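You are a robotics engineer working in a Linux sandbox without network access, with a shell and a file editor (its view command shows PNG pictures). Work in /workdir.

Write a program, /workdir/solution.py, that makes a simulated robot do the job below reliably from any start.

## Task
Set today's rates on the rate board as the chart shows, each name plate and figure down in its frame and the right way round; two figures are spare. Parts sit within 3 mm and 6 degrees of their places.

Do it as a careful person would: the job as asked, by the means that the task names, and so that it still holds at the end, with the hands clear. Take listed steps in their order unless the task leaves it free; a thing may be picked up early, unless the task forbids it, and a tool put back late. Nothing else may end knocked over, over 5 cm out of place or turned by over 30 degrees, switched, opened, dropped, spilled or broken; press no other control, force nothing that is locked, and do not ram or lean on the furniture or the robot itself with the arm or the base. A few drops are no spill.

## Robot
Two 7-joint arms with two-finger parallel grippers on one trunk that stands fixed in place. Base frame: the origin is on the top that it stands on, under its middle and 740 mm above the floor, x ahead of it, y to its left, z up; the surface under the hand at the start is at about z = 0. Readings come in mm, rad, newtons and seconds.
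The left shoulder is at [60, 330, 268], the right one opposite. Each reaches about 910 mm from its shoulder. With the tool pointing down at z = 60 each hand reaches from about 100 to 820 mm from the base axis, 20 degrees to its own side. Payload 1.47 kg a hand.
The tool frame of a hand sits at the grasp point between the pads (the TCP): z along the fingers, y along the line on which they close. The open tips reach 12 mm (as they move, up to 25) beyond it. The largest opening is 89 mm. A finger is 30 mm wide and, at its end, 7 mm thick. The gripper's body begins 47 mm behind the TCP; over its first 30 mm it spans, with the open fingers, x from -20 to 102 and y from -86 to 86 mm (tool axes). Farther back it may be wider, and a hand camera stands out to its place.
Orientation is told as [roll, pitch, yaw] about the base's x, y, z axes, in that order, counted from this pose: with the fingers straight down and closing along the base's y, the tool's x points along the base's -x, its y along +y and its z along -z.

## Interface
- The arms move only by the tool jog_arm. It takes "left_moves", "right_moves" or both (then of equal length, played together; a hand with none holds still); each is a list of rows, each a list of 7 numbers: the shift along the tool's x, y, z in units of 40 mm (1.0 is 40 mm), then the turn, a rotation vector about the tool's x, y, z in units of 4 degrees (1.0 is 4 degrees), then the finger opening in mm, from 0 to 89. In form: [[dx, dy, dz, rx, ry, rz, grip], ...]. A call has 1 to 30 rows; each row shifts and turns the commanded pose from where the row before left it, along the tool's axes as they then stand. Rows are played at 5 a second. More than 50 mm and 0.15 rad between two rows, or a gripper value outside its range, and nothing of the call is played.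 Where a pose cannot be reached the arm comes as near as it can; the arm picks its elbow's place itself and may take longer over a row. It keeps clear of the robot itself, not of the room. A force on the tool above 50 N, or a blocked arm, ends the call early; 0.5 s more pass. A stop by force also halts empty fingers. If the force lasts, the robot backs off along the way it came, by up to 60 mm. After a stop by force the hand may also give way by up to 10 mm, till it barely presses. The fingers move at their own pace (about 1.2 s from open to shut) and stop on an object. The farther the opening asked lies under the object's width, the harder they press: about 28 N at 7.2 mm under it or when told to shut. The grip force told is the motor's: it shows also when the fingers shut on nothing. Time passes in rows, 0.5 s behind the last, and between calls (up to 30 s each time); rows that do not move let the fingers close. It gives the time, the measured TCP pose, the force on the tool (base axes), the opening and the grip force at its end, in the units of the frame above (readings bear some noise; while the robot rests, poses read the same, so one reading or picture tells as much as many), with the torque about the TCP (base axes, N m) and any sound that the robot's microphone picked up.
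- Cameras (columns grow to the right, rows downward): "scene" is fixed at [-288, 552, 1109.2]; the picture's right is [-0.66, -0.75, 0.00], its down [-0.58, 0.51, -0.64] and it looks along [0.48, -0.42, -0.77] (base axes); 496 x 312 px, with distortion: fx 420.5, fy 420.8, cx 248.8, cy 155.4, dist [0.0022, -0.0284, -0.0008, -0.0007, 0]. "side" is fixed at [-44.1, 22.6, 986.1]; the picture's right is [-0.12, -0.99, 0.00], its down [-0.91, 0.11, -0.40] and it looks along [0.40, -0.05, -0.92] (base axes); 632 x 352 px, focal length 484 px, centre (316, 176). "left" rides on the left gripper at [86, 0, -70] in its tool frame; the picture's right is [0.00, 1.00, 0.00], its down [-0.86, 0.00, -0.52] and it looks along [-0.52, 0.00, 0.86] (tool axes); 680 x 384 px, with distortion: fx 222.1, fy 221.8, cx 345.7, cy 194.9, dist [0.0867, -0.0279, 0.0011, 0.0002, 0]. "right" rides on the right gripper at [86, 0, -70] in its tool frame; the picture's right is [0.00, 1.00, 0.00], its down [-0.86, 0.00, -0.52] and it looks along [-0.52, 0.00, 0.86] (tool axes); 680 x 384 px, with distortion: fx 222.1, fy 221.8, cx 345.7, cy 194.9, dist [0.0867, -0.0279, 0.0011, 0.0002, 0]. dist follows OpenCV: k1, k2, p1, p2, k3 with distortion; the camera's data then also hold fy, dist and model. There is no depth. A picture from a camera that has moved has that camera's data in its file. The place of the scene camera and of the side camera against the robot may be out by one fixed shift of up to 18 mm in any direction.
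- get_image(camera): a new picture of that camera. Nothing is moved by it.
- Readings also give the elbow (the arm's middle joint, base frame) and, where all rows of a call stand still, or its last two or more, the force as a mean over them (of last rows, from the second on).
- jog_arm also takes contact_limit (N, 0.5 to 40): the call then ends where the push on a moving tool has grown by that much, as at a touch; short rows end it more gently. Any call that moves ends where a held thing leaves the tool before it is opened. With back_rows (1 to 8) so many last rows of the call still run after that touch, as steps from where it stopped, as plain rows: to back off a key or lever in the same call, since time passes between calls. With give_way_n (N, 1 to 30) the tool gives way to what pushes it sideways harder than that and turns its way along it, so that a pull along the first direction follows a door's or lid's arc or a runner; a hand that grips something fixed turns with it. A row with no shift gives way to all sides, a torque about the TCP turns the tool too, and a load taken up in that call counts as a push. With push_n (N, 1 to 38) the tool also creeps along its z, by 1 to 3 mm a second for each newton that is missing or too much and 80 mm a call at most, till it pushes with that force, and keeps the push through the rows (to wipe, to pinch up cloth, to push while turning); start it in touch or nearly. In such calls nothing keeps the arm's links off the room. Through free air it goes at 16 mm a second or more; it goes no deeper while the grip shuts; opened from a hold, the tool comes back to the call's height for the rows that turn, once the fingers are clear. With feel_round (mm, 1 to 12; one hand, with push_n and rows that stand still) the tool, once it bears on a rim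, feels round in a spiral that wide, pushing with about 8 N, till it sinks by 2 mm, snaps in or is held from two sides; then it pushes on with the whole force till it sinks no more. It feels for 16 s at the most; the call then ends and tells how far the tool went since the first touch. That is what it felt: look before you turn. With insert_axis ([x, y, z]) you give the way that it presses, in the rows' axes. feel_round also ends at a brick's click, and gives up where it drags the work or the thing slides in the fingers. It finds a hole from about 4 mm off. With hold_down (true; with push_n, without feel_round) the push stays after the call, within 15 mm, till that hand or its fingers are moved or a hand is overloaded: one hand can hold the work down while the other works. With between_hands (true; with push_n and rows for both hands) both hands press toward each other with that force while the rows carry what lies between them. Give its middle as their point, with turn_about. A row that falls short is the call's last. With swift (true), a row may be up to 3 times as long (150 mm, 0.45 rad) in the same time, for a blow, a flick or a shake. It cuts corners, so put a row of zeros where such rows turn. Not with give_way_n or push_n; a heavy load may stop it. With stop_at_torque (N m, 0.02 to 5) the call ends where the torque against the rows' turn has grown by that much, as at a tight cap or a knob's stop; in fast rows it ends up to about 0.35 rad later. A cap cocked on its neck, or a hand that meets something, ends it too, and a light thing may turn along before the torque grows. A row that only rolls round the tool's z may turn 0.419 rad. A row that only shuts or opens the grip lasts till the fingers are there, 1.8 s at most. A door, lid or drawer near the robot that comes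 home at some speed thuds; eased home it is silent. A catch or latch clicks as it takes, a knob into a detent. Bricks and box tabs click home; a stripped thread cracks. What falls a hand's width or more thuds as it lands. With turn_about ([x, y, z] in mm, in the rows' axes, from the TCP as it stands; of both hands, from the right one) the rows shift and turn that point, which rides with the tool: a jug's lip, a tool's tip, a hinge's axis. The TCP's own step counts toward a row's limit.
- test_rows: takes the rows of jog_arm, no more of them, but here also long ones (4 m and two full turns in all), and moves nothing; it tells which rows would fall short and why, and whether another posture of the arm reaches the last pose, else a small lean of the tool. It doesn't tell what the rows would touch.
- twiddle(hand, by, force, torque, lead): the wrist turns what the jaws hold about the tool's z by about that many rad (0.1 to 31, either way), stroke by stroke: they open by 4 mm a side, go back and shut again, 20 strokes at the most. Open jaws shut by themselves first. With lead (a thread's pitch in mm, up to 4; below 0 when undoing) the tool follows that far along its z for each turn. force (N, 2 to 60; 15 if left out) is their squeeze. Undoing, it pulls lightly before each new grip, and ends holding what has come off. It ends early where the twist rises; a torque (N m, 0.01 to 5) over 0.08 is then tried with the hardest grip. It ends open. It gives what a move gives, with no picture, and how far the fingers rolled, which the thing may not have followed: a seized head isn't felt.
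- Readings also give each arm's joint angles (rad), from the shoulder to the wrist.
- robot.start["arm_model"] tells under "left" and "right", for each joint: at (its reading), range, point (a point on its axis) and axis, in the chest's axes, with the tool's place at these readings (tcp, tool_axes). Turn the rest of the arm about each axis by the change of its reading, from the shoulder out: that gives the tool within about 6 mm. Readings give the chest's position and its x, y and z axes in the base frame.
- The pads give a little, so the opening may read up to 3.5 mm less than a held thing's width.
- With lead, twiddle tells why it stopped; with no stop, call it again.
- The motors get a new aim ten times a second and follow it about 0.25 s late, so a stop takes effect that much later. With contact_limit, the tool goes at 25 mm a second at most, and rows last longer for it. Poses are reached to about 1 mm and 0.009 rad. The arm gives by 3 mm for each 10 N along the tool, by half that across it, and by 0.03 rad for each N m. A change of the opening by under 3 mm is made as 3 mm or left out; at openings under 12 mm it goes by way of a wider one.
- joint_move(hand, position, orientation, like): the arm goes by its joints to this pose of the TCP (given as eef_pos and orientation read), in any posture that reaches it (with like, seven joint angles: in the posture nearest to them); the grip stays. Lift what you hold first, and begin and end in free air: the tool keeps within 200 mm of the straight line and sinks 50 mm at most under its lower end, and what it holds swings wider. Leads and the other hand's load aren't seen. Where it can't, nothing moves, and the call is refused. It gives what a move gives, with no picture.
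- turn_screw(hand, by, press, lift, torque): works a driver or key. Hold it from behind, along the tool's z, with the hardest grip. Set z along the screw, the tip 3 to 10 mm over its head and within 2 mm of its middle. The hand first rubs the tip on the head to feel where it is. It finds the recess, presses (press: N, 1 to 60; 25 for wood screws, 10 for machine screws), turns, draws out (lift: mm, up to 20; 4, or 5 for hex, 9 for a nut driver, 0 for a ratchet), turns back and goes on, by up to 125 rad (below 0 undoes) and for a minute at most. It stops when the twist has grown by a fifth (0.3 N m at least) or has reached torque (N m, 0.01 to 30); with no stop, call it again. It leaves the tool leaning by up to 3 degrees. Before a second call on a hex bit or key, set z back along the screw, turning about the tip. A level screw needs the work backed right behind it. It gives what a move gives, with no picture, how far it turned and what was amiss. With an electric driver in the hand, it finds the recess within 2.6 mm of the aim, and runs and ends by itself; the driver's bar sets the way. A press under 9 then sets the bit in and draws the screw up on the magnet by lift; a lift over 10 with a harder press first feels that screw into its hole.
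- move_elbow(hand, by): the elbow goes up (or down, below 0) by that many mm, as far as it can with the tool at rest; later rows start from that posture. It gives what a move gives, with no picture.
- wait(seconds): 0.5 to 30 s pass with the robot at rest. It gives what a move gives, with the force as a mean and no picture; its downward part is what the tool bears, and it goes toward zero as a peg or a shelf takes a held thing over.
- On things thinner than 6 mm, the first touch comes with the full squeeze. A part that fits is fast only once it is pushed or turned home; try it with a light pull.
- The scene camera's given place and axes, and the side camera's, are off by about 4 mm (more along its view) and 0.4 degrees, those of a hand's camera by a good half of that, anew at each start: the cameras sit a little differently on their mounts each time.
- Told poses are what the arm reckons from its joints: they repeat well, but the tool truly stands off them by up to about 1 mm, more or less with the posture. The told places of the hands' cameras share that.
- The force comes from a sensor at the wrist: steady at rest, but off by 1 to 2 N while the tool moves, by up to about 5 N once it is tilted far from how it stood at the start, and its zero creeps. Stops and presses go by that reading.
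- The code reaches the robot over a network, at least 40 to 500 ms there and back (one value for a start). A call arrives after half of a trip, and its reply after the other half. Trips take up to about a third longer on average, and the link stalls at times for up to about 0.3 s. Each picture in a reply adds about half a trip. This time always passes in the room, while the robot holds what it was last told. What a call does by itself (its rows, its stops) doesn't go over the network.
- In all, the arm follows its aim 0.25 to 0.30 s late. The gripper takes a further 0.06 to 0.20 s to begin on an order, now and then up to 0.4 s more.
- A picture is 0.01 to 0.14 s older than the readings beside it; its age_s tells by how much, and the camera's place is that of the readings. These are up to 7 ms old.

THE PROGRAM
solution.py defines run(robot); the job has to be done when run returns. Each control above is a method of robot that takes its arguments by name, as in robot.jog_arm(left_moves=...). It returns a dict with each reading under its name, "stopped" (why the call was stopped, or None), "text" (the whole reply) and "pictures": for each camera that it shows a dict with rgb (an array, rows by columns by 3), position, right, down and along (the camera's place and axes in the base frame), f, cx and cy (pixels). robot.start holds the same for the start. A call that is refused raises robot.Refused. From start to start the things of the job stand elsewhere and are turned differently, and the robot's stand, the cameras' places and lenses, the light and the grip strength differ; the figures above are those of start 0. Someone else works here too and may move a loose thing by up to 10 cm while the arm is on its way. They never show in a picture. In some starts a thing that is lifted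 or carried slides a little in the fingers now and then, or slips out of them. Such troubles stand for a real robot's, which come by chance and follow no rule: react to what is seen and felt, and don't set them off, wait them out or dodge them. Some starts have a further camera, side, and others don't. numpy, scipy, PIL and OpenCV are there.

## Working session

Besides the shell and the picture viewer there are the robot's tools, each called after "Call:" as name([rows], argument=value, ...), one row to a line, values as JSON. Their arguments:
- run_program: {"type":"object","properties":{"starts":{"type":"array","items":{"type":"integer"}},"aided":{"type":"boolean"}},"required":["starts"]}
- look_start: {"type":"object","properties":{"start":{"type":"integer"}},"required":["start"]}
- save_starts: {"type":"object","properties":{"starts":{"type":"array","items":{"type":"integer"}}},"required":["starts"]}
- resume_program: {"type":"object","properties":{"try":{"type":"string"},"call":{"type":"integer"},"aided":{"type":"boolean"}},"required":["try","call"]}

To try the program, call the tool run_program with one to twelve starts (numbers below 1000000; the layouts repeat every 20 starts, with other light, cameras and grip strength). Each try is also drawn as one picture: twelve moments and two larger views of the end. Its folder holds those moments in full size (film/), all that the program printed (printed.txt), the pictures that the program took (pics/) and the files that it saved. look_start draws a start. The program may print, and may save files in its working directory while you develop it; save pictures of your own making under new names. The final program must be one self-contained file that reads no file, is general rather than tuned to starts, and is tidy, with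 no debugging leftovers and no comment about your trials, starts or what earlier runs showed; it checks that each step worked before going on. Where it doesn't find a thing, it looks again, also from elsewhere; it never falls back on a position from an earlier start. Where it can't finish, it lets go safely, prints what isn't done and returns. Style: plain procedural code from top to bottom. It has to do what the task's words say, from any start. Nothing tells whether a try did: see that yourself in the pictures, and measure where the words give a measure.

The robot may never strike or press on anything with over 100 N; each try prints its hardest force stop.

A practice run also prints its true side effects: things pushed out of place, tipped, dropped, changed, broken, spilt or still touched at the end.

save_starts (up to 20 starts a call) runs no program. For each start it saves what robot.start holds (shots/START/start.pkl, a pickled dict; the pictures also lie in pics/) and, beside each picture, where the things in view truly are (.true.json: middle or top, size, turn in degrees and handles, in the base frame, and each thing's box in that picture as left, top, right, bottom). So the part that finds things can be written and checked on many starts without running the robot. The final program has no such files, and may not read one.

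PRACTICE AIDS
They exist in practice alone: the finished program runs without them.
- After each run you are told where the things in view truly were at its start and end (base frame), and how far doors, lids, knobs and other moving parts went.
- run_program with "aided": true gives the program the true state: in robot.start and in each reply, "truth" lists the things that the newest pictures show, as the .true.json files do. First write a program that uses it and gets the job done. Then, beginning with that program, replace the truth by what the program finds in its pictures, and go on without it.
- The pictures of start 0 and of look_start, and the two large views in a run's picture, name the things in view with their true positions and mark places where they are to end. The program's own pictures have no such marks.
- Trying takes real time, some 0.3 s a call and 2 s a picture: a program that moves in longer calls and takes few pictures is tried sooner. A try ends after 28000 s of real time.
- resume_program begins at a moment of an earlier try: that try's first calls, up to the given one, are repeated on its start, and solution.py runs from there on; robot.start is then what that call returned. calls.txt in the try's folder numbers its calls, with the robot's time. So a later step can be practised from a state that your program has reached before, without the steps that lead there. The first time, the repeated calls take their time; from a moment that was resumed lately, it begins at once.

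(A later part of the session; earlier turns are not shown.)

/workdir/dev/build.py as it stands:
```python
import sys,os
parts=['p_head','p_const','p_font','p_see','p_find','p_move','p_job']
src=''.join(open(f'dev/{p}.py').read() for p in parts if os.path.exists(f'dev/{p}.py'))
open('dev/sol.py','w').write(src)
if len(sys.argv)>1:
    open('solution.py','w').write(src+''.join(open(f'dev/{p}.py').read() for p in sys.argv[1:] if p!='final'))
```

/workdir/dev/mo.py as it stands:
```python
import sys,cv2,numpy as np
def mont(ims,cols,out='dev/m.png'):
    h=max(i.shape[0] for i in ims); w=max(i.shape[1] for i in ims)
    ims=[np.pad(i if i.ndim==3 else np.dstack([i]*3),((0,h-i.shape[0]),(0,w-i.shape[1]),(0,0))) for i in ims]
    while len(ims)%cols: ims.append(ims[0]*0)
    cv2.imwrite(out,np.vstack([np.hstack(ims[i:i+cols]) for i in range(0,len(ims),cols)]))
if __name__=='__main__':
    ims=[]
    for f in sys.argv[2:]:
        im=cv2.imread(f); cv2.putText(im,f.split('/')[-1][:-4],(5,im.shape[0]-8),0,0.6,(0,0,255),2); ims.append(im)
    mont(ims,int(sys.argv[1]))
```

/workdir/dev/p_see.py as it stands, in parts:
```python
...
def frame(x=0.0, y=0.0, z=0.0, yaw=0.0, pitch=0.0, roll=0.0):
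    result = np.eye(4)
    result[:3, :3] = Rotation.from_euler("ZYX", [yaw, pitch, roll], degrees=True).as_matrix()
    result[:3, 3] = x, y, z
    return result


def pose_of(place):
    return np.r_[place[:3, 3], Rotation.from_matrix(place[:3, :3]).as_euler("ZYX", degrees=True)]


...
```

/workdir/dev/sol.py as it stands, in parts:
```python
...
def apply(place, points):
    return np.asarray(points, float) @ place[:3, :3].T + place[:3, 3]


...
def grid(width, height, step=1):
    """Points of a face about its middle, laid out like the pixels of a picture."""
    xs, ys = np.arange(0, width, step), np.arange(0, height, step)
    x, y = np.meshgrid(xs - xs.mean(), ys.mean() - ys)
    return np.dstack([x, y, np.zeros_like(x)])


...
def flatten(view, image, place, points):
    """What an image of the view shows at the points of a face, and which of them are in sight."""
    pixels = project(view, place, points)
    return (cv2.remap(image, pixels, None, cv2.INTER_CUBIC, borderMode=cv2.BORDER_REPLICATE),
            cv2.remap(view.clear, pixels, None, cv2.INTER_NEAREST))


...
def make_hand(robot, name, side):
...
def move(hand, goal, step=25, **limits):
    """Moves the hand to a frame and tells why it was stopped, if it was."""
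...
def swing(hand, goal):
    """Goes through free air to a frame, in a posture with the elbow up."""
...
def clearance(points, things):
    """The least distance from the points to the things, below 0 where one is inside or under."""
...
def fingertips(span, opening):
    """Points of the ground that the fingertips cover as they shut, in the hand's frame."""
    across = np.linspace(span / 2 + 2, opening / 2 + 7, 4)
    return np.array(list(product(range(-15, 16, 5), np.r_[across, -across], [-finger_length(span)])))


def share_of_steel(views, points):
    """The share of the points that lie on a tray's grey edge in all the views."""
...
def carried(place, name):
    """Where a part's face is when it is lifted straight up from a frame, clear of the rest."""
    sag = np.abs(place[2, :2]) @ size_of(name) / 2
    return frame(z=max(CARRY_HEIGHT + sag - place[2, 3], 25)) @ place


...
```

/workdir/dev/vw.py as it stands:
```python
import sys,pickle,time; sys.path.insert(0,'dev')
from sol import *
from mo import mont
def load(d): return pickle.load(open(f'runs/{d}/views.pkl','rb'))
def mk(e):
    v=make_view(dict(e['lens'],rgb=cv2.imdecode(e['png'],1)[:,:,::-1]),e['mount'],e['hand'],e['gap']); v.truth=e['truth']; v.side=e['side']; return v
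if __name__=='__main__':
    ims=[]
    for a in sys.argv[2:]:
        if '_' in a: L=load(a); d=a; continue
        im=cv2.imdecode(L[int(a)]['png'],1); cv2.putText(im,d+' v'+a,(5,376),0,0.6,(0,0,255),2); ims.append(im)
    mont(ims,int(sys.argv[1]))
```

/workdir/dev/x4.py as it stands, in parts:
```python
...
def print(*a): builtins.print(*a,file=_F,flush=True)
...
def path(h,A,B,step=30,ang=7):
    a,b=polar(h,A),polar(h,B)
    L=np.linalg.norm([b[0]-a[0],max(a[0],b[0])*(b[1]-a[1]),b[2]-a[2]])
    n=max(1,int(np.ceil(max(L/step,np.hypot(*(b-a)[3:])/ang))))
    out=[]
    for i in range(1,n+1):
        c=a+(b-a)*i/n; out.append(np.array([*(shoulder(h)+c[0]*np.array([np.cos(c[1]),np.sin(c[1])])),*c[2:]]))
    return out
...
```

```bash
cd /workdir && head -c 5000 dev/summ.txt; ls shots | tr '\n' ' '; ls shots/2 shots/2/pics; ls runs/007_start2
```

```text
== 0 [462.5, 1.6, 255.2] [0.0, 0.0, 0.0] [384.0, -365.8, 297.8] [0.002, 0.0, -0.004] [-0.0, -0.0, 268.1] [('scene', (312, 496), 420.5, [-288.0, 552.0, 1109.2]), ('right', (384, 680), 222.1, [298.2, -366.5, 368.0]), ('left', (384, 680), 222.1, [376.5, 2.0, 326.0]), ('side', (352, 632), 483.6, [-44.1, 22.6, 986.1])]
   aloo sev plate [420.0, 303.0, 13.0] [120.0, 34.0, 18.0] -89.0 0 [4.0, 22.0] 
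   figure eight tile [304.0, -265.0, 13.0] [30.0, 34.0, 18.0] -85.0 0 [4.0, 22.0] 
   figure five tile [362.0, -327.0, 13.0] [30.0, 34.0, 18.0] -84.0 0 [4.0, 22.0] 
   figure four tile [420.0, -265.0, 13.0] [30.0, 34.0, 18.0] -83.0 0 [4.0, 22.0] 
   figure one tile [362.0, -265.0, 13.0] [30.0, 34.0, 18.0] -88.0 0 [4.0, 22.0] 
   figure seven tile [173.0, -312.0, 9.0] [30.0, 34.0, 18.0] -172.0 0 [0.0, 18.0] 
   figure six tile [246.0, -327.0, 13.0] [30.0, 34.0, 18.0] -83.0 0 [4.0, 22.0] 
   figure three tile [304.0, -203.0, 13.0] [30.0, 34.0, 18.0] -99.0 0 [4.0, 22.0] 
   figure tray [333.0, -265.0, 7.0] [220.0, 270.0, 13.0] -90.0 0 [0.0, 13.0] 
   figure two tile [304.0, -327.0, 13.0] [30.0, 34.0, 18.0] -94.0 0 [4.0, 22.0] 
   figure two tile [420.0, -203.0, 13.0] [30.0, 34.0, 18.0] -85.0 0 [4.0, 22.0] 
   gathiya plate [362.0, 307.0, 13.0] [120.0, 34.0, 18.0] -91.0 0 [4.0, 22.0] 
   rate board [333.0, 30.0, 11.0] [290.0, 270.0, 22.0] -90.0 0 [0.0, 22.0] 
   rate chart [628.0, 30.0, 132.0] [420.0, 201.0, 265.0] -90.0 0 [0.0, 265.0] 
   ratlami sev plate [246.0, 309.0, 13.0] [120.0, 34.0, 18.0] -92.0 0 [4.0, 22.0] 
   roasted gram plate [304.0, 302.0, 13.0] [120.0, 34.0, 18.0] -88.0 0 [4.0, 22.0] 
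== 1 [375.6, 110.1, 298.5] [0.0, -0.002, 0.0] [389.2, -250.0, 351.1] [0.002, -0.002, -0.001] [0.1, -0.3, 267.9] [('scene', (312, 496), 381.8, [-94.3, -471.6, 832.9]), ('right', (384, 680), 222.1, [303.3, -249.0, 420.7]), ('left', (384, 680), 222.1, [290.3, 109.6, 369.0]), ('side', (352, 632), 483.6, [539.0, -766.0, 360.3])]
   aloo sev plate [420.0, 353.0, 13.0] [120.0, 34.0, 18.0] -89.0 0 [4.0, 22.0] 
   figure eight tile [304.0, -215.0, 13.0] [30.0, 34.0, 18.0] -85.0 0 [4.0, 22.0] 
   figure five tile [362.0, -277.0, 13.0] [30.0, 34.0, 18.0] -84.0 0 [4.0, 22.0] 
   figure four tile [420.0, -215.0, 13.0] [30.0, 34.0, 18.0] -83.0 0 [4.0, 22.0] 
   figure one tile [362.0, -215.0, 13.0] [30.0, 34.0, 18.0] -88.0 0 [4.0, 22.0] 
   figure seven tile [246.0, -153.0, 13.0] [30.0, 34.0, 18.0] -95.0 0 [4.0, 22.0] 
   figure six tile [177.0, -295.0, 9.0] [30.0, 34.0, 18.0] 12.0 0 [0.0, 18.0] 
   figure three tile [304.0, -153.0, 13.0] [30.0, 34.0, 18.0] -99.0 0 [4.0, 22.0] 
   figure tray [333.0, -215.0, 7.0] [220.0, 270.0, 13.0] -90.0 0 [0.0, 13.0] 
   figure two tile [285.0, -271.0, 13.0] [30.0, 34.0, 18.0] 43.0 0 [4.0, 22.0] 
   figure two tile [420.0, -153.0, 13.0] [30.0, 34.0, 18.0] -85.0 0 [4.0, 22.0] 
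   gathiya plate [362.0, 357.0, 13.0] [120.0, 34.0, 18.0] -91.0 0 [4.0, 22.0] 
   rate board [333.0, 80.0, 11.0] [290.0, 270.0, 22.0] -90.0 0 [0.0, 22.0] 
   rate chart [628.0, 80.0, 132.0] [420.0, 201.0, 265.0] -90.0 0 [0.0, 265.0] 
   ratlami sev plate [246.0, 359.0, 13.0] [120.0, 34.0, 18.0] -92.0 0 [4.0, 22.0] 
   roasted gram plate [304.0, 352.0, 13.0] [120.0, 34.0, 18.0] -88.0 0 [4.0, 22.0] 
== 2 [462.7, -6.1, 337.8] [0.0, 0.0, 0.0] [447.8, -458.3, 257.7] [-0.002, 0.0, 0.002] [-0.0, 0.2, 268.0] [('scene', (312, 496), 420.5, [-19.8, -702.1, 784.7]), ('right', (384, 680), 222.1, [362.7, -458.7, 327.7]), ('left', (384, 680), 222.1, [376.2, -6.1, 408.8]), ('side', (352, 632), 483.6, [292.8, -1277.3, 447.7])]
   aloo sev plate [363.0, 339.0, 13.0] [120.0, 34.0, 18.0] -87.0 0 [4.0, 22.0] 
   figure eight tile [254.0, -265.0, 13.0] [30.0, 34.0, 18.0] -85.0 0 [4.0, 22.0] 
   figure five tile [312.0, -327.0, 13.0] [30.0, 34.0, 18.0] -84.0 0 [4.0, 22.0] 
   figure four tile [370.0, -265.0, 13.0] [30.0, 34.0, 18.0] -83.0 0 [4.0, 22.0] 
   figure one tile [312.0, -265.0, 13.0] [30.0, 34.0, 18.0] -88.0 0 [4.0, 22.0] 
   figure seven tile [196.0, -203.0, 13.0] [30.0, 34.0, 18.0] -95.0 0 [4.0, 22.0] 
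   figure six tile [189.0, -350.0, 13.0] [30.0, 34.0, 18.0] -82.0 0 [4.0, 22.0] 
   figure three tile [254.0, -203.0, 13.0] [30.0, 34.0, 18.0] -99.0 0 [4.0, 22.0] 
   figure tray [283.0, -265.0, 7.0] [220.0, 270.0, 13.0] -90.0 0 [0.0, 13.0] 
   figure two tile [254.0, -327.0, 13.0] [30.0, 34.0, 18.0] -94.0 0 [4.0, 22.0] 
   figure two tile [370.0, -203.0, 13.0] [30.0, 34.0, 18.0] -85.0 0 [4.0, 22.0] 
   gathiya plate [305.0, 341.0, 13.0] [120.0, 34.0, 18.0] -89.0 0 [4.0, 22.0] 
   rate board [283.0, 30.0, 11.0] [290.0, 270.0, 22.0] -90.0 0 [0.0, 22.0] 
   rate chart [578.0, 30.0, 132.0] [420.0, 201.0, 265.0] -90.0 0 [0.0, 265.0] 
   ratlami sev plate [189.0, 340.0, 13.0] [120.0, 34.0, 18.0] -90.0 0 [4.0, 22.0] 
   roasted gram plate [247.0, 334.0, 13.0] [120.0, 34.0, 18.0] -86.0 0 [4.0, 22.0] 
== 3 [462.7, -11.0, 258.6] [0.0, 0.0, 0.0] [461.0, -444.7, 263.4] [0.0, 0.0, 0.002] [0.0, -0.1, 268.0] [('scene', (312, 496), 411.0, [223.0, -810.4, 676.70 1 10 11 12 13 14 15 16 17 18 19 2 3 4 5 6 7 8 9 shots/2:
pics
start.pkl

shots/2/pics:
000_left.json
000_left.png
000_left.true.json
000_right.json
000_right.png
000_right.true.json
000_scene.json
000_scene.png
000_scene.true.json
000_side.json
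000_side.png
000_side.true.json
calls.txt
film
film.png
out.txt
pics
printed.txt
solution.py
views.pkl
```

```bash
cd /workdir && python3 - <<'E'
import json,glob
for s in range(20):
    T={}
    for f in glob.glob(f'shots/{s}/pics/*.true.json'):
        d=json.load(open(f))
        L=d if isinstance(d,list) else d.get('things',d)
        for t in L:
            T[(t['name'],tuple(t['centre']))]=t
    def sh(n): return n.replace('figure ','').replace(' tile','').replace(' plate','').replace('rate ','')[:9]
    print(s,' '.join('%s(%d,%d,%d,%d)'%(sh(k[0]),*k[1],T[k].get('yaw',0)) for k in sorted(T) if 'chart' not in k[0]))
E
cat runs/007_start2/printed.txt | head; sed -n '250,275p' runs/007_start0/calls.txt | cut -c1-300
```

```text
0 aloo sev(420,303,13,-89) eight(304,-265,13,-85) five(362,-327,13,-84) four(420,-265,13,-83) one(362,-265,13,-88) seven(173,-312,9,-172) six(246,-327,13,-83) three(304,-203,13,-99) tray(333,-265,7,-90) two(304,-327,13,-94) two(420,-203,13,-85) gathiya(362,307,13,-91) board(333,30,11,-90) ratlami s(246,309,13,-92) roasted g(304,302,13,-88)
1 aloo sev(420,353,13,-89) eight(304,-215,13,-85) five(362,-277,13,-84) four(420,-215,13,-83) one(362,-215,13,-88) seven(246,-153,13,-95) six(177,-295,9,12) three(304,-153,13,-99) tray(333,-215,7,-90) two(285,-271,13,43) two(420,-153,13,-85) gathiya(362,357,13,-91) board(333,80,11,-90) ratlami s(246,359,13,-92) roasted g(304,352,13,-88)
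2 aloo sev(363,339,13,-87) eight(254,-265,13,-85) five(312,-327,13,-84) four(370,-265,13,-83) one(312,-265,13,-88) seven(196,-203,13,-95) six(189,-350,13,-82) three(254,-203,13,-99) tray(283,-265,7,-90) two(254,-327,13,-94) two(370,-203,13,-85) gathiya(305,341,13,-89) board(283,30,11,-90) ratlami s(189,340,13,-90) roasted g(247,334,13,-86)
3 aloo sev(370,303,13,-89) eight(254,-265,13,-85) five(312,-327,13,-84) four(370,-265,13,-83) one(312,-265,13,-88) seven(196,-203,13,-95) six(196,-327,13,-83) three(254,-203,13,-99) tray(283,-265,7,-90) two(254,-327,13,-94) two(370,-203,13,-85) gathiya(312,307,13,-91) board(283,30,11,-90) ratlami s(196,309,13,-92) roasted g(254,302,13,-88)
4 aloo sev(370,403,13,-89) eight(254,-165,13,-85) five(312,-227,13,-84) four(370,-165,13,-83) one(312,-165,13,-88) seven(196,-103,13,-95) six(123,-193,9,-160) three(254,-103,13,-99) tray(283,-165,7,-90) two(119,-132,9,108) two(370,-103,13,-85) gathiya(312,407,13,-91) board(283,130,11,-90) ratlami s(196,409,13,-92) roasted g(254,402,13,-88)
5 aloo sev(420,353,13,-89) eight(310,-231,13,-83) five(370,-292,13,-83) four(426,-228,13,-82) one(368,-230,13,-86) seven(251,-171,13,-93) six(169,-194,9,-100) three(308,-169,13,-97) tray(339,-231,7,-88) two(285,-297,13,-115) two(424,-166,13,-83) gathiya(362,357,13,-91) board(333,80,11,-90) ratlami s(246,359,13,-92) roasted g(304,352,13,-88)
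6 aloo sev(420,353,13,-89) eight(304,-215,13,-85) five(362,-277,13,-84) four(420,-215,13,-83) one(362,-215,13,-88) seven(246,-153,13,-95) six(223,-299,13,-102) three(304,-153,13,-99) tray(333,-215,7,-90) two(169,-225,9,134) two(420,-153,13,-85) gathiya(362,357,13,-91) board(333,80,11,-90) ratlami s(246,359,13,-92) roasted g(304,352,13,-88)
7 aloo sev(417,387,13,-86) eight(305,-234,13,-88) five(360,-299,13,-87) four(421,-240,13,-86) one(363,-237,13,-91) seven(251,-169,13,-98) six(280,-293,13,160) three(309,-172,13,-102) tray(334,-235,7,-93) two(170,-285,9,-139) two(425,-178,13,-88) zero(248,-231,13,-94) gathiya(358,387,13,-88) board(333,80,11,-90) ratlami s(242,383,13,-89) roasted g(301,379,13,-85)
8 aloo sev(420,353,13,-89) eight(312,-235,13,-89) five(366,-301,13,-88) four(428,-243,13,-87) one(370,-239,13,-92) seven(171,-125,9,-88) six(170,-231,9,83) three(317,-174,13,-103) tray(341,-237,7,-94) two(228,-306,13,-12) two(432,-182,13,-89) gathiya(362,357,13,-91) board(333,80,11,-90) ratlami s(246,359,13,-92) roasted g(304,352,13,-88)
9 aloo sev(420,353,13,-89) eight(304,-215,13,-85) five(362,-277,13,-84) four(420,-215,13,-83) one(362,-215,13,-88) seven(246,-153,13,-95) six(291,-286,13,-152) three(304,-153,13,-99) tray(333,-215,7,-90) two(176,-198,9,-76) two(420,-153,13,-85) zero(246,-215,13,-91) gathiya(362,357,13,-91) board(333,80,11,-90) ratlami s(246,359,13,-92) roasted g(304,352,13,-88)
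10 aloo sev(417,356,13,-88) eight(304,-215,13,-85) five(362,-277,13,-84) four(420,-215,13,-83) one(362,-215,13,-88) seven(225,-294,13,74) six(175,-216,9,-147) three(304,-153,13,-99) tray(333,-215,7,-90) two(304,-277,13,-94) two(420,-153,13,-85) zero(246,-215,13,-91) gathiya(359,359,13,-90) board(333,80,11,-90) ratlami s(243,359,13,-91) roasted g(301,353,13,-87)
11 aloo sev(370,353,13,-89) eight(254,-215,13,-85) five(312,-277,13,-84) four(370,-215,13,-83) one(312,-215,13,-88) seven(120,-192,9,-85) six(188,-288,13,94) three(254,-153,13,-99) tray(283,-215,7,-90) two(254,-277,13,-94) two(370,-153,13,-85) gathiya(312,357,13,-91) board(283,80,11,-90) ratlami s(196,359,13,-92) roasted g(254,352,13,-88)
12 aloo sev(415,320,13,-91) eight(304,-265,13,-85) five(362,-327,13,-84) four(420,-265,13,-83) one(362,-265,13,-88) seven(246,-203,13,-95) six(171,-298,9,-125) three(304,-203,13,-99) tray(333,-265,7,-90) two(304,-327,13,-94) two(420,-203,13,-85) gathiya(357,327,13,-93) board(333,30,11,-90) ratlami s(241,334,13,-94) roasted g(299,324,13,-90)
13 aloo sev(420,353,13,-89) eight(304,-215,13,-85) five(362,-277,13,-84) four(420,-215,13,-83) one(362,-215,13,-88) seven(168,-244,9,79) six(246,-277,13,-83) three(304,-153,13,-99) tray(333,-215,7,-90) two(304,-277,13,-94) two(420,-153,13,-85) gathiya(362,357,13,-91) board(333,80,11,-90) ratlami s(246,359,13,-92) roasted g(304,352,13,-88)
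14 aloo sev(370,353,13,-89) eight(254,-215,13,-85) five(312,-277,13,-84) four(370,-215,13,-83) one(312,-215,13,-88) seven(196,-153,13,-95) six(190,-285,13,-156) three(254,-153,13,-99) tray(283,-215,7,-90) two(254,-277,13,-94) two(370,-153,13,-85) gathiya(312,357,13,-91) board(283,80,11,-90) ratlami s(196,359,13,-92) roasted g(254,352,13,-88)
15 aloo sev(419,261,13,-88) eight(304,-315,13,-85) five(362,-377,13,-84) four(420,-315,13,-83) one(362,-315,13,-88) seven(175,-355,9,59) six(234,-403,13,104) three(304,-253,13,-99) tray(333,-315,7,-90) two(304,-377,13,-94) two(420,-253,13,-85) zero(246,-315,13,-91) gathiya(361,264,13,-90) board(333,-20,11,-90) ratlami s(245,263,13,-91) roasted g(303,258,13,-87)
16 aloo sev(416,363,13,-88) eight(315,-243,13,-89) five(369,-309,13,-88) four(431,-251,13,-87) one(373,-247,13,-92) seven(262,-177,13,-99) six(169,-250,9,176) three(320,-181,13,-103) tray(344,-245,7,-94) two(311,-305,13,-98) two(435,-189,13,-89) zero(257,-239,13,-95) gathiya(358,366,13,-90) board(338,78,11,-89) ratlami s(242,367,13,-91) roasted g(300,360,13,-87)
17 aloo sev(420,353,13,-89) eight(309,-227,13,-85) five(367,-290,13,-85) four(425,-228,13,-84) one(367,-228,13,-88) seven(252,-164,13,-96) six(251,-288,13,-84) three(310,-165,13,-100) tray(338,-227,7,-91) two(169,-226,9,-60) two(426,-166,13,-86) gathiya(362,357,13,-91) board(333,80,11,-90) ratlami s(246,359,13,-92) roasted g(304,352,13,-88)
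18 aloo sev(420,403,13,-89) eight(304,-165,13,-85) five(362,-227,13,-84) four(420,-165,13,-83) one(362,-165,13,-88) seven(246,-103,13,-95) six(172,-188,9,4) three(304,-103,13,-99) tray(333,-165,7,-90) two(288,-235,13,-29) two(420,-103,13,-85) gathiya(362,407,13,-91) board(333,130,11,-90) ratlami s(246,409,13,-92) roasted g(304,402,13,-88)
19 aloo sev(370,303,13,-89) eight(254,-265,13,-85) five(312,-327,13,-84) four(370,-265,13,-83) one(312,-265,13,-88) seven(121,-190,9,-178) six(196,-327,13,-83) three(254,-203,13,-99) tray(283,-265,7,-90) two(254,-327,13,-94) two(370,-203,13,-85) gathiya(312,307,13,-91) board(283,30,11,-90) ratlami s(196,309,13,-92) roasted g(254,302,13,-88)
Not done; the last look found no board
250 384.8 s jog_arm
251 385.1 s get_image
252 386.9 s jog_arm
253 387.2 s get_image
254 388.6 s jog_arm
255 392.4 s jog_arm
256 394.9 s jog_arm
257 395.9 s jog_arm
258 398.4 s jog_arm
259 399.5 s jog_arm
260 400.7 s jog_arm
261 401.9 s jog_arm
262 403.7 s jog_arm
263 406.0 s joint_move
264 407.8 s jog_arm
265 408.1 s get_image
266 410.4 s joint_move
267 410.7 s get_image
268 413.8 s joint_move
269 414.1 s get_image
270 417.8 s joint_move
271 418.1 s get_image
272 420.1 s joint_move
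273 420.4 s get_image
274 421.0 s test_rows
275 421.4 s test_rows
```

```bash
cd /workdir && python3 - <<'E'
import sys; sys.path.insert(0,'dev')
from vw import *
L=load('007_start0')
for i in range(99,108): print(i,L[i]['side'],np.round(pose_of(L[i]['hand']),1),L[i]['gap'])
E
sed -n '352,398p' runs/007_start0/calls.txt | tr '\n' ';'
```

```text
99 right [ 2.972e+02 -2.941e+02  1.300e+02  3.880e+01  1.000e-01  0.000e+00] 88.8
100 right [ 2.980e+02 -2.938e+02  1.303e+02  9.890e+01  0.000e+00 -1.000e-01] 88.8
101 right [ 177.7 -311.3   79.8    8.6   15.2   -0. ] 48.0
102 right [ 2.969e+02 -2.932e+02  1.303e+02 -2.110e+01 -3.000e-01  1.000e-01] 88.8
103 right [ 2.968e+02 -2.936e+02  1.304e+02  3.890e+01  0.000e+00  1.000e-01] 88.8
104 right [ 1.785e+02 -3.116e+02  6.260e+01  9.200e+00  1.520e+01 -1.000e-01] 47.6
105 right [ 1.783e+02 -3.122e+02  3.520e+01  9.300e+00  1.510e+01 -2.000e-01] 34.0
106 right [ 3.457e+02 -7.420e+01  8.360e+01  9.010e+01  1.470e+01 -2.000e-01] 34.0
107 right [ 3.455e+02 -7.450e+01  1.737e+02  9.010e+01  1.470e+01 -1.000e-01] 34.0
352 538.0 s joint_move;353 538.3 s get_image;354 541.3 s joint_move;355 541.6 s get_image;356 545.6 s joint_move;357 546.1 s get_image;358 548.5 s joint_move;359 548.8 s get_image;360 549.4 s test_rows;361 549.7 s test_rows;362 550.0 s test_rows;363 550.3 s test_rows;364 550.6 s test_rows;365 554.4 s jog_arm;366 555.4 s jog_arm;367 555.7 s get_image;368 556.9 s jog_arm;369 561.0 s jog_arm;370 562.8 s jog_arm;371 564.5 s joint_move;372 566.1 s jog_arm;373 566.4 s get_image;374 568.6 s joint_move;375 568.9 s get_image;376 569.5 s test_rows;377 569.8 s test_rows;378 570.1 s test_rows;379 570.4 s test_rows;380 570.7 s test_rows;381 571.0 s test_rows;382 571.4 s test_rows;383 571.7 s test_rows;384 572.0 s test_rows;385 572.3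 s test_rows;386 572.6 s test_rows;387 572.9 s test_rows;388 573.2 s test_rows;389 575.3 s jog_arm;390 576.8 s jog_arm;391 577.1 s get_image;392 578.6 s jog_arm;393 580.6 s jog_arm;394 582.2 s jog_arm;395 582.6 s get_image;396 584.4 s jog_arm;397 588.2 s jog_arm;398 588.5 s get_image;
```

```bash
cd /workdir && cat > dev/x5.py <<'E'

def run(robot):
    hand=make_hand(robot,'right',-1)
    class R:
        Refused=robot.Refused
        def __getattr__(s,n):
            def c(**k):
                r=getattr(robot,n)(**k)
                if n=='test_rows': print(n,r['text'][:200]); return r
                print(n,r['clock'],r['stopped'],r['right_eef_pos'],r['right_contact_force'],r['right_joint angles'],r['right_elbow'],'|',r['text'].split('clock')[0][:200].replace('\n',' '))
                return r
            return c
    hand.robot=R()
    swing(hand,frame(298,-293.8,130,98.9))
    hold=frame(0,0,15/8-10,180,15)@frame(z=24.7)
    part=frame(172.3,-312.3,19.1,-171.4)
    hand.grip=48
    move(hand,carried(part,'7')@hold)
    move(hand,part@frame(z=28)@hold,8,contact_limit=6)
    move(hand,part@frame(z=18)@hold,8,contact_limit=6)
    move(hand,part@hold,3,contact_limit=4)
    robot.get_image(camera='scene'); robot.get_image(camera='side')
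E
python3 dev/build.py x5
```

```text
(no output)
```

Call:
run_program(starts=[0], aided=true)

```text
start 0: the program ran to its end; ended at 16 s after 7 calls; force stops 0; side effects: none; picture: runs/008_start0/film.png
truly, at the start (base frame, mm): rate board middle [333.0, 30.0, 11.0], turned -90.0 degrees; roasted gram plate middle [304.0, 302.0, 13.0], turned -88.0 degrees; ratlami sev plate middle [246.0, 309.0, 13.0], turned -92.0 degrees; aloo sev plate middle [420.0, 303.0, 13.0], turned -89.0 degrees; gathiya plate middle [362.0, 307.0, 13.0], turned -91.0 degrees; figure one tile middle [362.0, -265.0, 13.0], turned -88.0 degrees; figure six tile middle [246.0, -327.0, 13.0], turned -83.0 degrees; figure two tile middle [420.0, -203.0, 13.0], turned -85.0 degrees; figure seven tile middle [173.0, -312.0, 9.0], turned -172.0 degrees; figure two tile middle [304.0, -327.0, 13.0], turned -94.0 degrees; figure four tile middle [420.0, -265.0, 13.0], turned -83.0 degrees; figure three tile middle [304.0, -203.0, 13.0], turned -99.0 degrees; figure five tile middle [362.0, -327.0, 13.0], turned -84.0 degrees; rate chart middle [628.0, 30.0, 132.0], turned -90.0 degrees; figure eight tile middle [304.0, -265.0, 13.0], turned -85.0 degrees; figure tray middle [333.0, -265.0, 7.0], turned -90.0 degrees
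truly, at the end (base frame, mm): rate board middle [333.0, 30.0, 11.0], turned -90.0 degrees; roasted gram plate middle [304.0, 302.0, 13.0], turned -88.0 degrees; ratlami sev plate middle [246.0, 309.0, 13.0], turned -92.0 degrees; aloo sev plate middle [420.0, 303.0, 13.0], turned -89.0 degrees; gathiya plate middle [362.0, 307.0, 13.0], turned -91.0 degrees; figure one tile middle [362.0, -265.0, 13.0], turned -88.0 degrees; figure six tile middle [246.0, -327.0, 13.0], turned -83.0 degrees; figure two tile middle [420.0, -203.0, 13.0], turned -85.0 degrees; figure seven tile middle [173.0, -312.0, 9.0], turned -172.0 degrees; figure two tile middle [304.0, -327.0, 13.0], turned -94.0 degrees; figure four tile middle [420.0, -265.0, 13.0], turned -83.0 degrees; figure three tile middle [304.0, -203.0, 13.0], turned -99.0 degrees; figure five tile middle [362.0, -327.0, 13.0], turned -84.0 degrees; figure zero tile middle [246.0, -265.0, 13.0], turned -91.0 degrees; figure eight tile middle [304.0, -265.0, 13.0], turned -85.0 degrees; figure tray middle [333.0, -265.0, 7.0], turned -90.0 degrees
joint_move 5.5 None [298.1, -293.7, 129.9] [0.0, 0.0, 0.3] [0.354, -0.737, -0.23, 2.939, -0.188, 0.935, -1.435] [-85.0, -396.1, 520.0] | 
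jog_arm 9.1 None [178.6, -311.6, 80.7] [-0.1, 0.7, -0.6] [-0.08, -1.011, 0.353, 3.163, 0.29, 1.243, -0.204] [-160.1, -294.0, 465.0] | 
jog_arm 10.1 None [178.9, -311.2, 80.3] [-0.1, 0.7, -0.7] [-0.115, -1.016, 0.401, 3.161, 0.332, 1.25, -0.237] [-160.1, -283.9, 463.2] | 
jog_arm 11.2 None [178.6, -311.3, 79.9] [-0.1, 0.7, -0.6] [-0.113, -1.016, 0.4, 3.163, 0.332, 1.246, -0.237] [-160.0, -283.9, 463.8] | 
jog_arm 15.2 None [178.8, -311.3, 79.9] [-0.1, 0.6, -0.7] [-0.131, -1.016, 0.422, 3.159, 0.349, 1.25, -0.251] [-159.1, -278.9, 463.1] |
```

```bash
cd /workdir && python3 - <<'E'
import pickle
s=pickle.load(open('shots/0/start.pkl','rb'))
import pprint
pprint.pprint(s['arm_model']['right'],width=200)
E
sed -i "s/r\['text'\].split('clock')\[0\]\[:200\]/[l for l in r['text'].split('\\\\n') if not l.startswith(('left_','right_','chest','clock'))].__str__()[:600]/" dev/x5.py; grep -n "print(n,r\['clock" dev/x5.py; python3 dev/build.py x5; ls runs/008_start0/film runs/008_start0/pics
```

```text
{'at': [-0.96709, -0.69132, 0.63443, 2.3075, 0.39287, 1.43379, 2.63649],
 'axis': [[0.0, 0.0, 1.0], [0.8233, 0.5676, 0.0], [-0.3619, 0.5249, 0.7704], [0.4038, 0.8331, -0.3779], [0.8655, -0.4818, -0.1373], [0.4866, 0.8736, 0.0015], [0.0001, 0.0016, -1.0]],
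 'point': [[60.0, -330.0, 0.0], [60.0, -330.0, 0.0], [-46.0, -176.2, 225.8], [-1.9, -185.4, 252.7], [317.5, -329.3, 276.7], [317.5, -329.3, 276.7], [383.9, -366.1, 179.6]],
 'range': [[-3.05433, 3.05433], [-2.02458, 2.05949], [-3.05433, 3.05433], [-0.05236, 3.15905], [-3.05433, 3.05433], [-1.65806, 3.10669], [-3.05433, 3.05433]],
 'slides': [False, False, False, False, False, False, False],
 'tcp': [383.9, -365.9, 29.8],
 'tool_axes': [[-1.0, 0.003, -0.0001], [0.003, 1.0, 0.0016], [0.0001, 0.0016, -1.0]]}
10:                print(n,r['clock'],r['stopped'],r['right_eef_pos'],r['right_contact_force'],r['right_joint angles'],r['right_elbow'],'|',[l for l in r['text'].split('\n') if not l.startswith(('left_','right_','chest','clock'))].__str__()[:600].replace('\n',' '))
runs/008_start0/film:
00_0s.png
01_0s.png
02_5s.png
03_5s.png
04_5s.png
05_11s.png
06_11s.png
07_16s.png
08_16s.png
09_16s.png
10_16s.png
11_16s.png

runs/008_start0/pics:
000_left.json
000_left.png
000_right.json
000_right.png
000_scene.json
000_scene.png
000_side.json
000_side.png
008_scene.json
008_scene.png
009_side.json
009_side.png
```

Call:
run_program(starts=[0], aided=true)

```text
start 0: the program ran to its end; ended at 13 s after 7 calls; force stops 0; side effects: none; picture: runs/009_start0/film.png
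truly, at the start (base frame, mm): rate board middle [333.0, 30.0, 11.0], turned -90.0 degrees; roasted gram plate middle [304.0, 302.0, 13.0], turned -88.0 degrees; ratlami sev plate middle [246.0, 309.0, 13.0], turned -92.0 degrees; aloo sev plate middle [420.0, 303.0, 13.0], turned -89.0 degrees; gathiya plate middle [362.0, 307.0, 13.0], turned -91.0 degrees; figure one tile middle [362.0, -265.0, 13.0], turned -88.0 degrees; figure six tile middle [246.0, -327.0, 13.0], turned -83.0 degrees; figure two tile middle [420.0, -203.0, 13.0], turned -85.0 degrees; figure seven tile middle [173.0, -312.0, 9.0], turned -172.0 degrees; figure two tile middle [304.0, -327.0, 13.0], turned -94.0 degrees; figure four tile middle [420.0, -265.0, 13.0], turned -83.0 degrees; figure three tile middle [304.0, -203.0, 13.0], turned -99.0 degrees; figure five tile middle [362.0, -327.0, 13.0], turned -84.0 degrees; rate chart middle [628.0, 30.0, 132.0], turned -90.0 degrees; figure eight tile middle [304.0, -265.0, 13.0], turned -85.0 degrees; figure tray middle [333.0, -265.0, 7.0], turned -90.0 degrees
truly, at the end (base frame, mm): rate board middle [333.0, 30.0, 11.0], turned -90.0 degrees; roasted gram plate middle [304.0, 302.0, 13.0], turned -88.0 degrees; ratlami sev plate middle [246.0, 309.0, 13.0], turned -92.0 degrees; aloo sev plate middle [420.0, 303.0, 13.0], turned -89.0 degrees; gathiya plate middle [362.0, 307.0, 13.0], turned -91.0 degrees; figure one tile middle [362.0, -265.0, 13.0], turned -88.0 degrees; figure six tile middle [246.0, -327.0, 13.0], turned -83.0 degrees; figure two tile middle [420.0, -203.0, 13.0], turned -85.0 degrees; figure seven tile middle [173.0, -312.0, 9.0], turned -172.0 degrees; figure two tile middle [304.0, -327.0, 13.0], turned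 -94.0 degrees; figure four tile middle [420.0, -265.0, 13.0], turned -83.0 degrees; figure three tile middle [304.0, -203.0, 13.0], turned -99.0 degrees; figure five tile middle [362.0, -327.0, 13.0], turned -84.0 degrees; figure zero tile middle [246.0, -265.0, 13.0], turned -91.0 degrees; figure eight tile middle [304.0, -265.0, 13.0], turned -85.0 degrees; figure tray middle [333.0, -265.0, 7.0], turned -90.0 degrees
joint_move 5.5 None [298.1, -293.7, 129.9] [0.0, 0.0, 0.3] [0.354, -0.737, -0.23, 2.939, -0.188, 0.935, -1.435] [-85.0, -396.1, 520.0] | []
jog_arm 9.1 None [178.4, -311.8, 81.2] [-0.1, 0.7, -0.6] [-0.082, -1.007, 0.354, 3.161, 0.288, 1.244, -0.201] [-159.1, -294.0, 466.0] | ["right joints allow a turn about the tool's z of: [0.349, -0.698]"]
jog_arm 10.1 None [178.8, -311.2, 80.0] [-0.2, 0.7, -0.7] [-0.124, -1.012, 0.417, 3.159, 0.342, 1.248, -0.241] [-159.1, -280.9, 464.2] | ["right hand out of reach, approached as far as the arm can: row 1 (row 1: the arm would meet the robot's body; short by 4.0 mm and 0.0 rad)", "right joints allow a turn about the tool's z of: [0.0, -0.698]"]
jog_arm 11.2 None [178.6, -311.3, 79.8] [-0.2, 0.6, -0.7] [-0.124, -1.012, 0.417, 3.159, 0.34, 1.248, -0.241] [-159.1, -280.9, 464.2] | ["right hand out of reach, approached as far as the arm can: row 1 (row 1: the arm would meet the robot's body; short by 7.0 mm and 0.0 rad)", "right joints allow a turn about the tool's z of: [0.0, -0.698]"]
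jog_arm 12.2 None [178.6, -311.3, 79.8] [-0.1, 0.8, -0.7] [-0.124, -1.012, 0.417, 3.159, 0.34, 1.248, -0.241] [-159.1, -280.9, 464.2] | ["right hand out of reach, approached as far as the arm can: row 1 (row 1: the arm would meet the robot's body; short by 3.0 mm and 0.0 rad)", "right joints allow a turn about the tool's z of: [0.0, -0.698]"]
```

View /workdir/runs/008_start0/film.png

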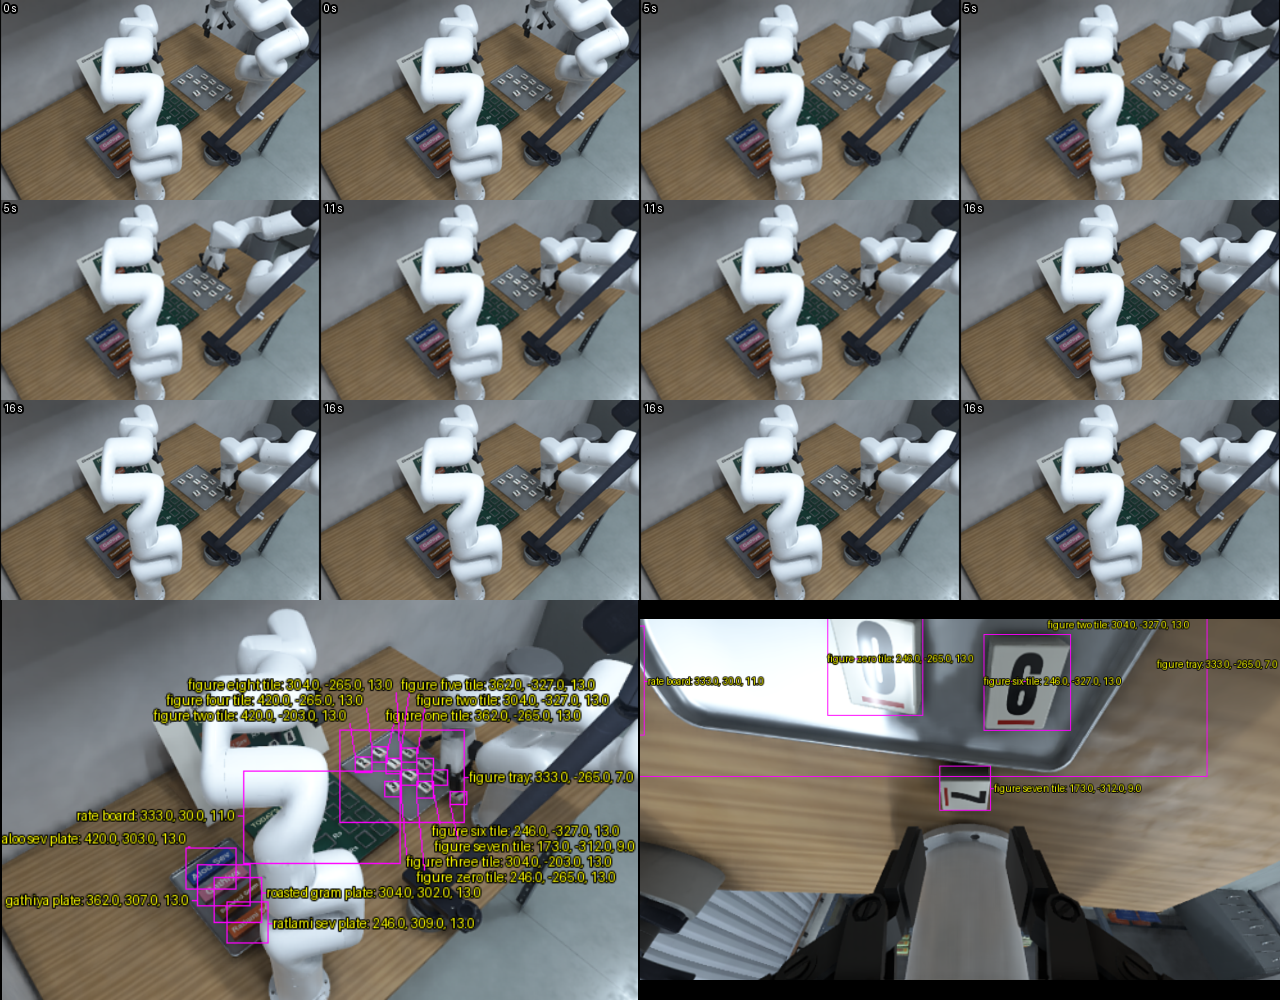

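```bash
cd /workdir && nproc && cat > dev/e5.py <<'E'
import sys; sys.path.insert(0,'dev')
from vw import *
import sol
L=load('007_start10')
views=[mk(L[i]) for i in (59,60)]
T=views[0].truth
tr=[t for t in T if t['name']=='figure tray'][0]; print(tr)
t=[t for t in T if 'six' in t['name']][0]; print(t)
P=frame(*np.add(t['centre'],(0,0,9)),t['yaw'])
tray=(frame(*tr['centre'][:2],13,tr['yaw']),(220,270))
for side,shift,pitch,slack in product((0,90,180,270),(0,-7,7),(15,),(14,6)):
    span=30 if side%180 else 34
    hold=frame(yaw=side)@frame(shift,0,pitch/8-10,0,pitch)@frame(z=24.7)
    tips=apply(P@hold,fingertips(span,span+slack))
    print(side,shift,pitch,slack,'true %.1f'%clearance(tips*(1,1,0)-(0,0,50),[tray]),'share %.2f'%share_of_steel(views,tips))
ims=[]
for v in views:
    c=flatten(v,v.rgb,frame(*t['centre'][:2],10,-90),grid(120,120,0.25))[0]
    ims.append(np.uint8(np.clip(c,0,255))[:,:,::-1].copy())
    s=np.ptp(c,axis=-1)/c.max(-1)
    ims.append(cv2.cvtColor(np.uint8(np.clip(s*400,0,255)),cv2.COLOR_GRAY2BGR))
mont(ims,4)
E
python3 dev/e5.py
```

```text
2
{'name': 'figure tray', 'centre': [333.0, -215.0, 7.0], 'size': [220.0, 270.0, 13.0], 'yaw': -90.0, 'tilt': 0, 'foot_top_z': [0.0, 13.0]}
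{'name': 'figure six tile', 'centre': [175.0, -216.0, 9.0], 'size': [30.0, 34.0, 18.0], 'yaw': -147.0, 'tilt': 0, 'foot_top_z': [0.0, 18.0]}
0 0 15 14 true -6.0 share 0.30
0 0 15 6 true -3.9 share 0.29
0 -7 15 14 true -11.9 share 0.36
0 -7 15 6 true -9.7 share 0.34
0 7 15 14 true -0.2 share 0.18
0 7 15 6 true 2.0 share 0.18
90 0 15 14 true -9.2 share 0.29
90 0 15 6 true -5.9 share 0.25
90 -7 15 14 true -5.4 share 0.18
90 -7 15 6 true -2.0 share 0.14
90 7 15 14 true -13.0 share 0.38
90 7 15 6 true -9.7 share 0.34
180 0 15 14 true -6.0 share 0.30
180 0 15 6 true -3.9 share 0.29
180 -7 15 14 true -0.2 share 0.18
180 -7 15 6 true 2.0 share 0.18
180 7 15 14 true -11.9 share 0.36
180 7 15 6 true -9.7 share 0.34
270 0 15 14 true -9.2 share 0.29
270 0 15 6 true -5.9 share 0.25
270 -7 15 14 true -13.0 share 0.38
270 -7 15 6 true -9.7 share 0.34
270 7 15 14 true -5.4 share 0.18
270 7 15 6 true -2.0 share 0.14
```

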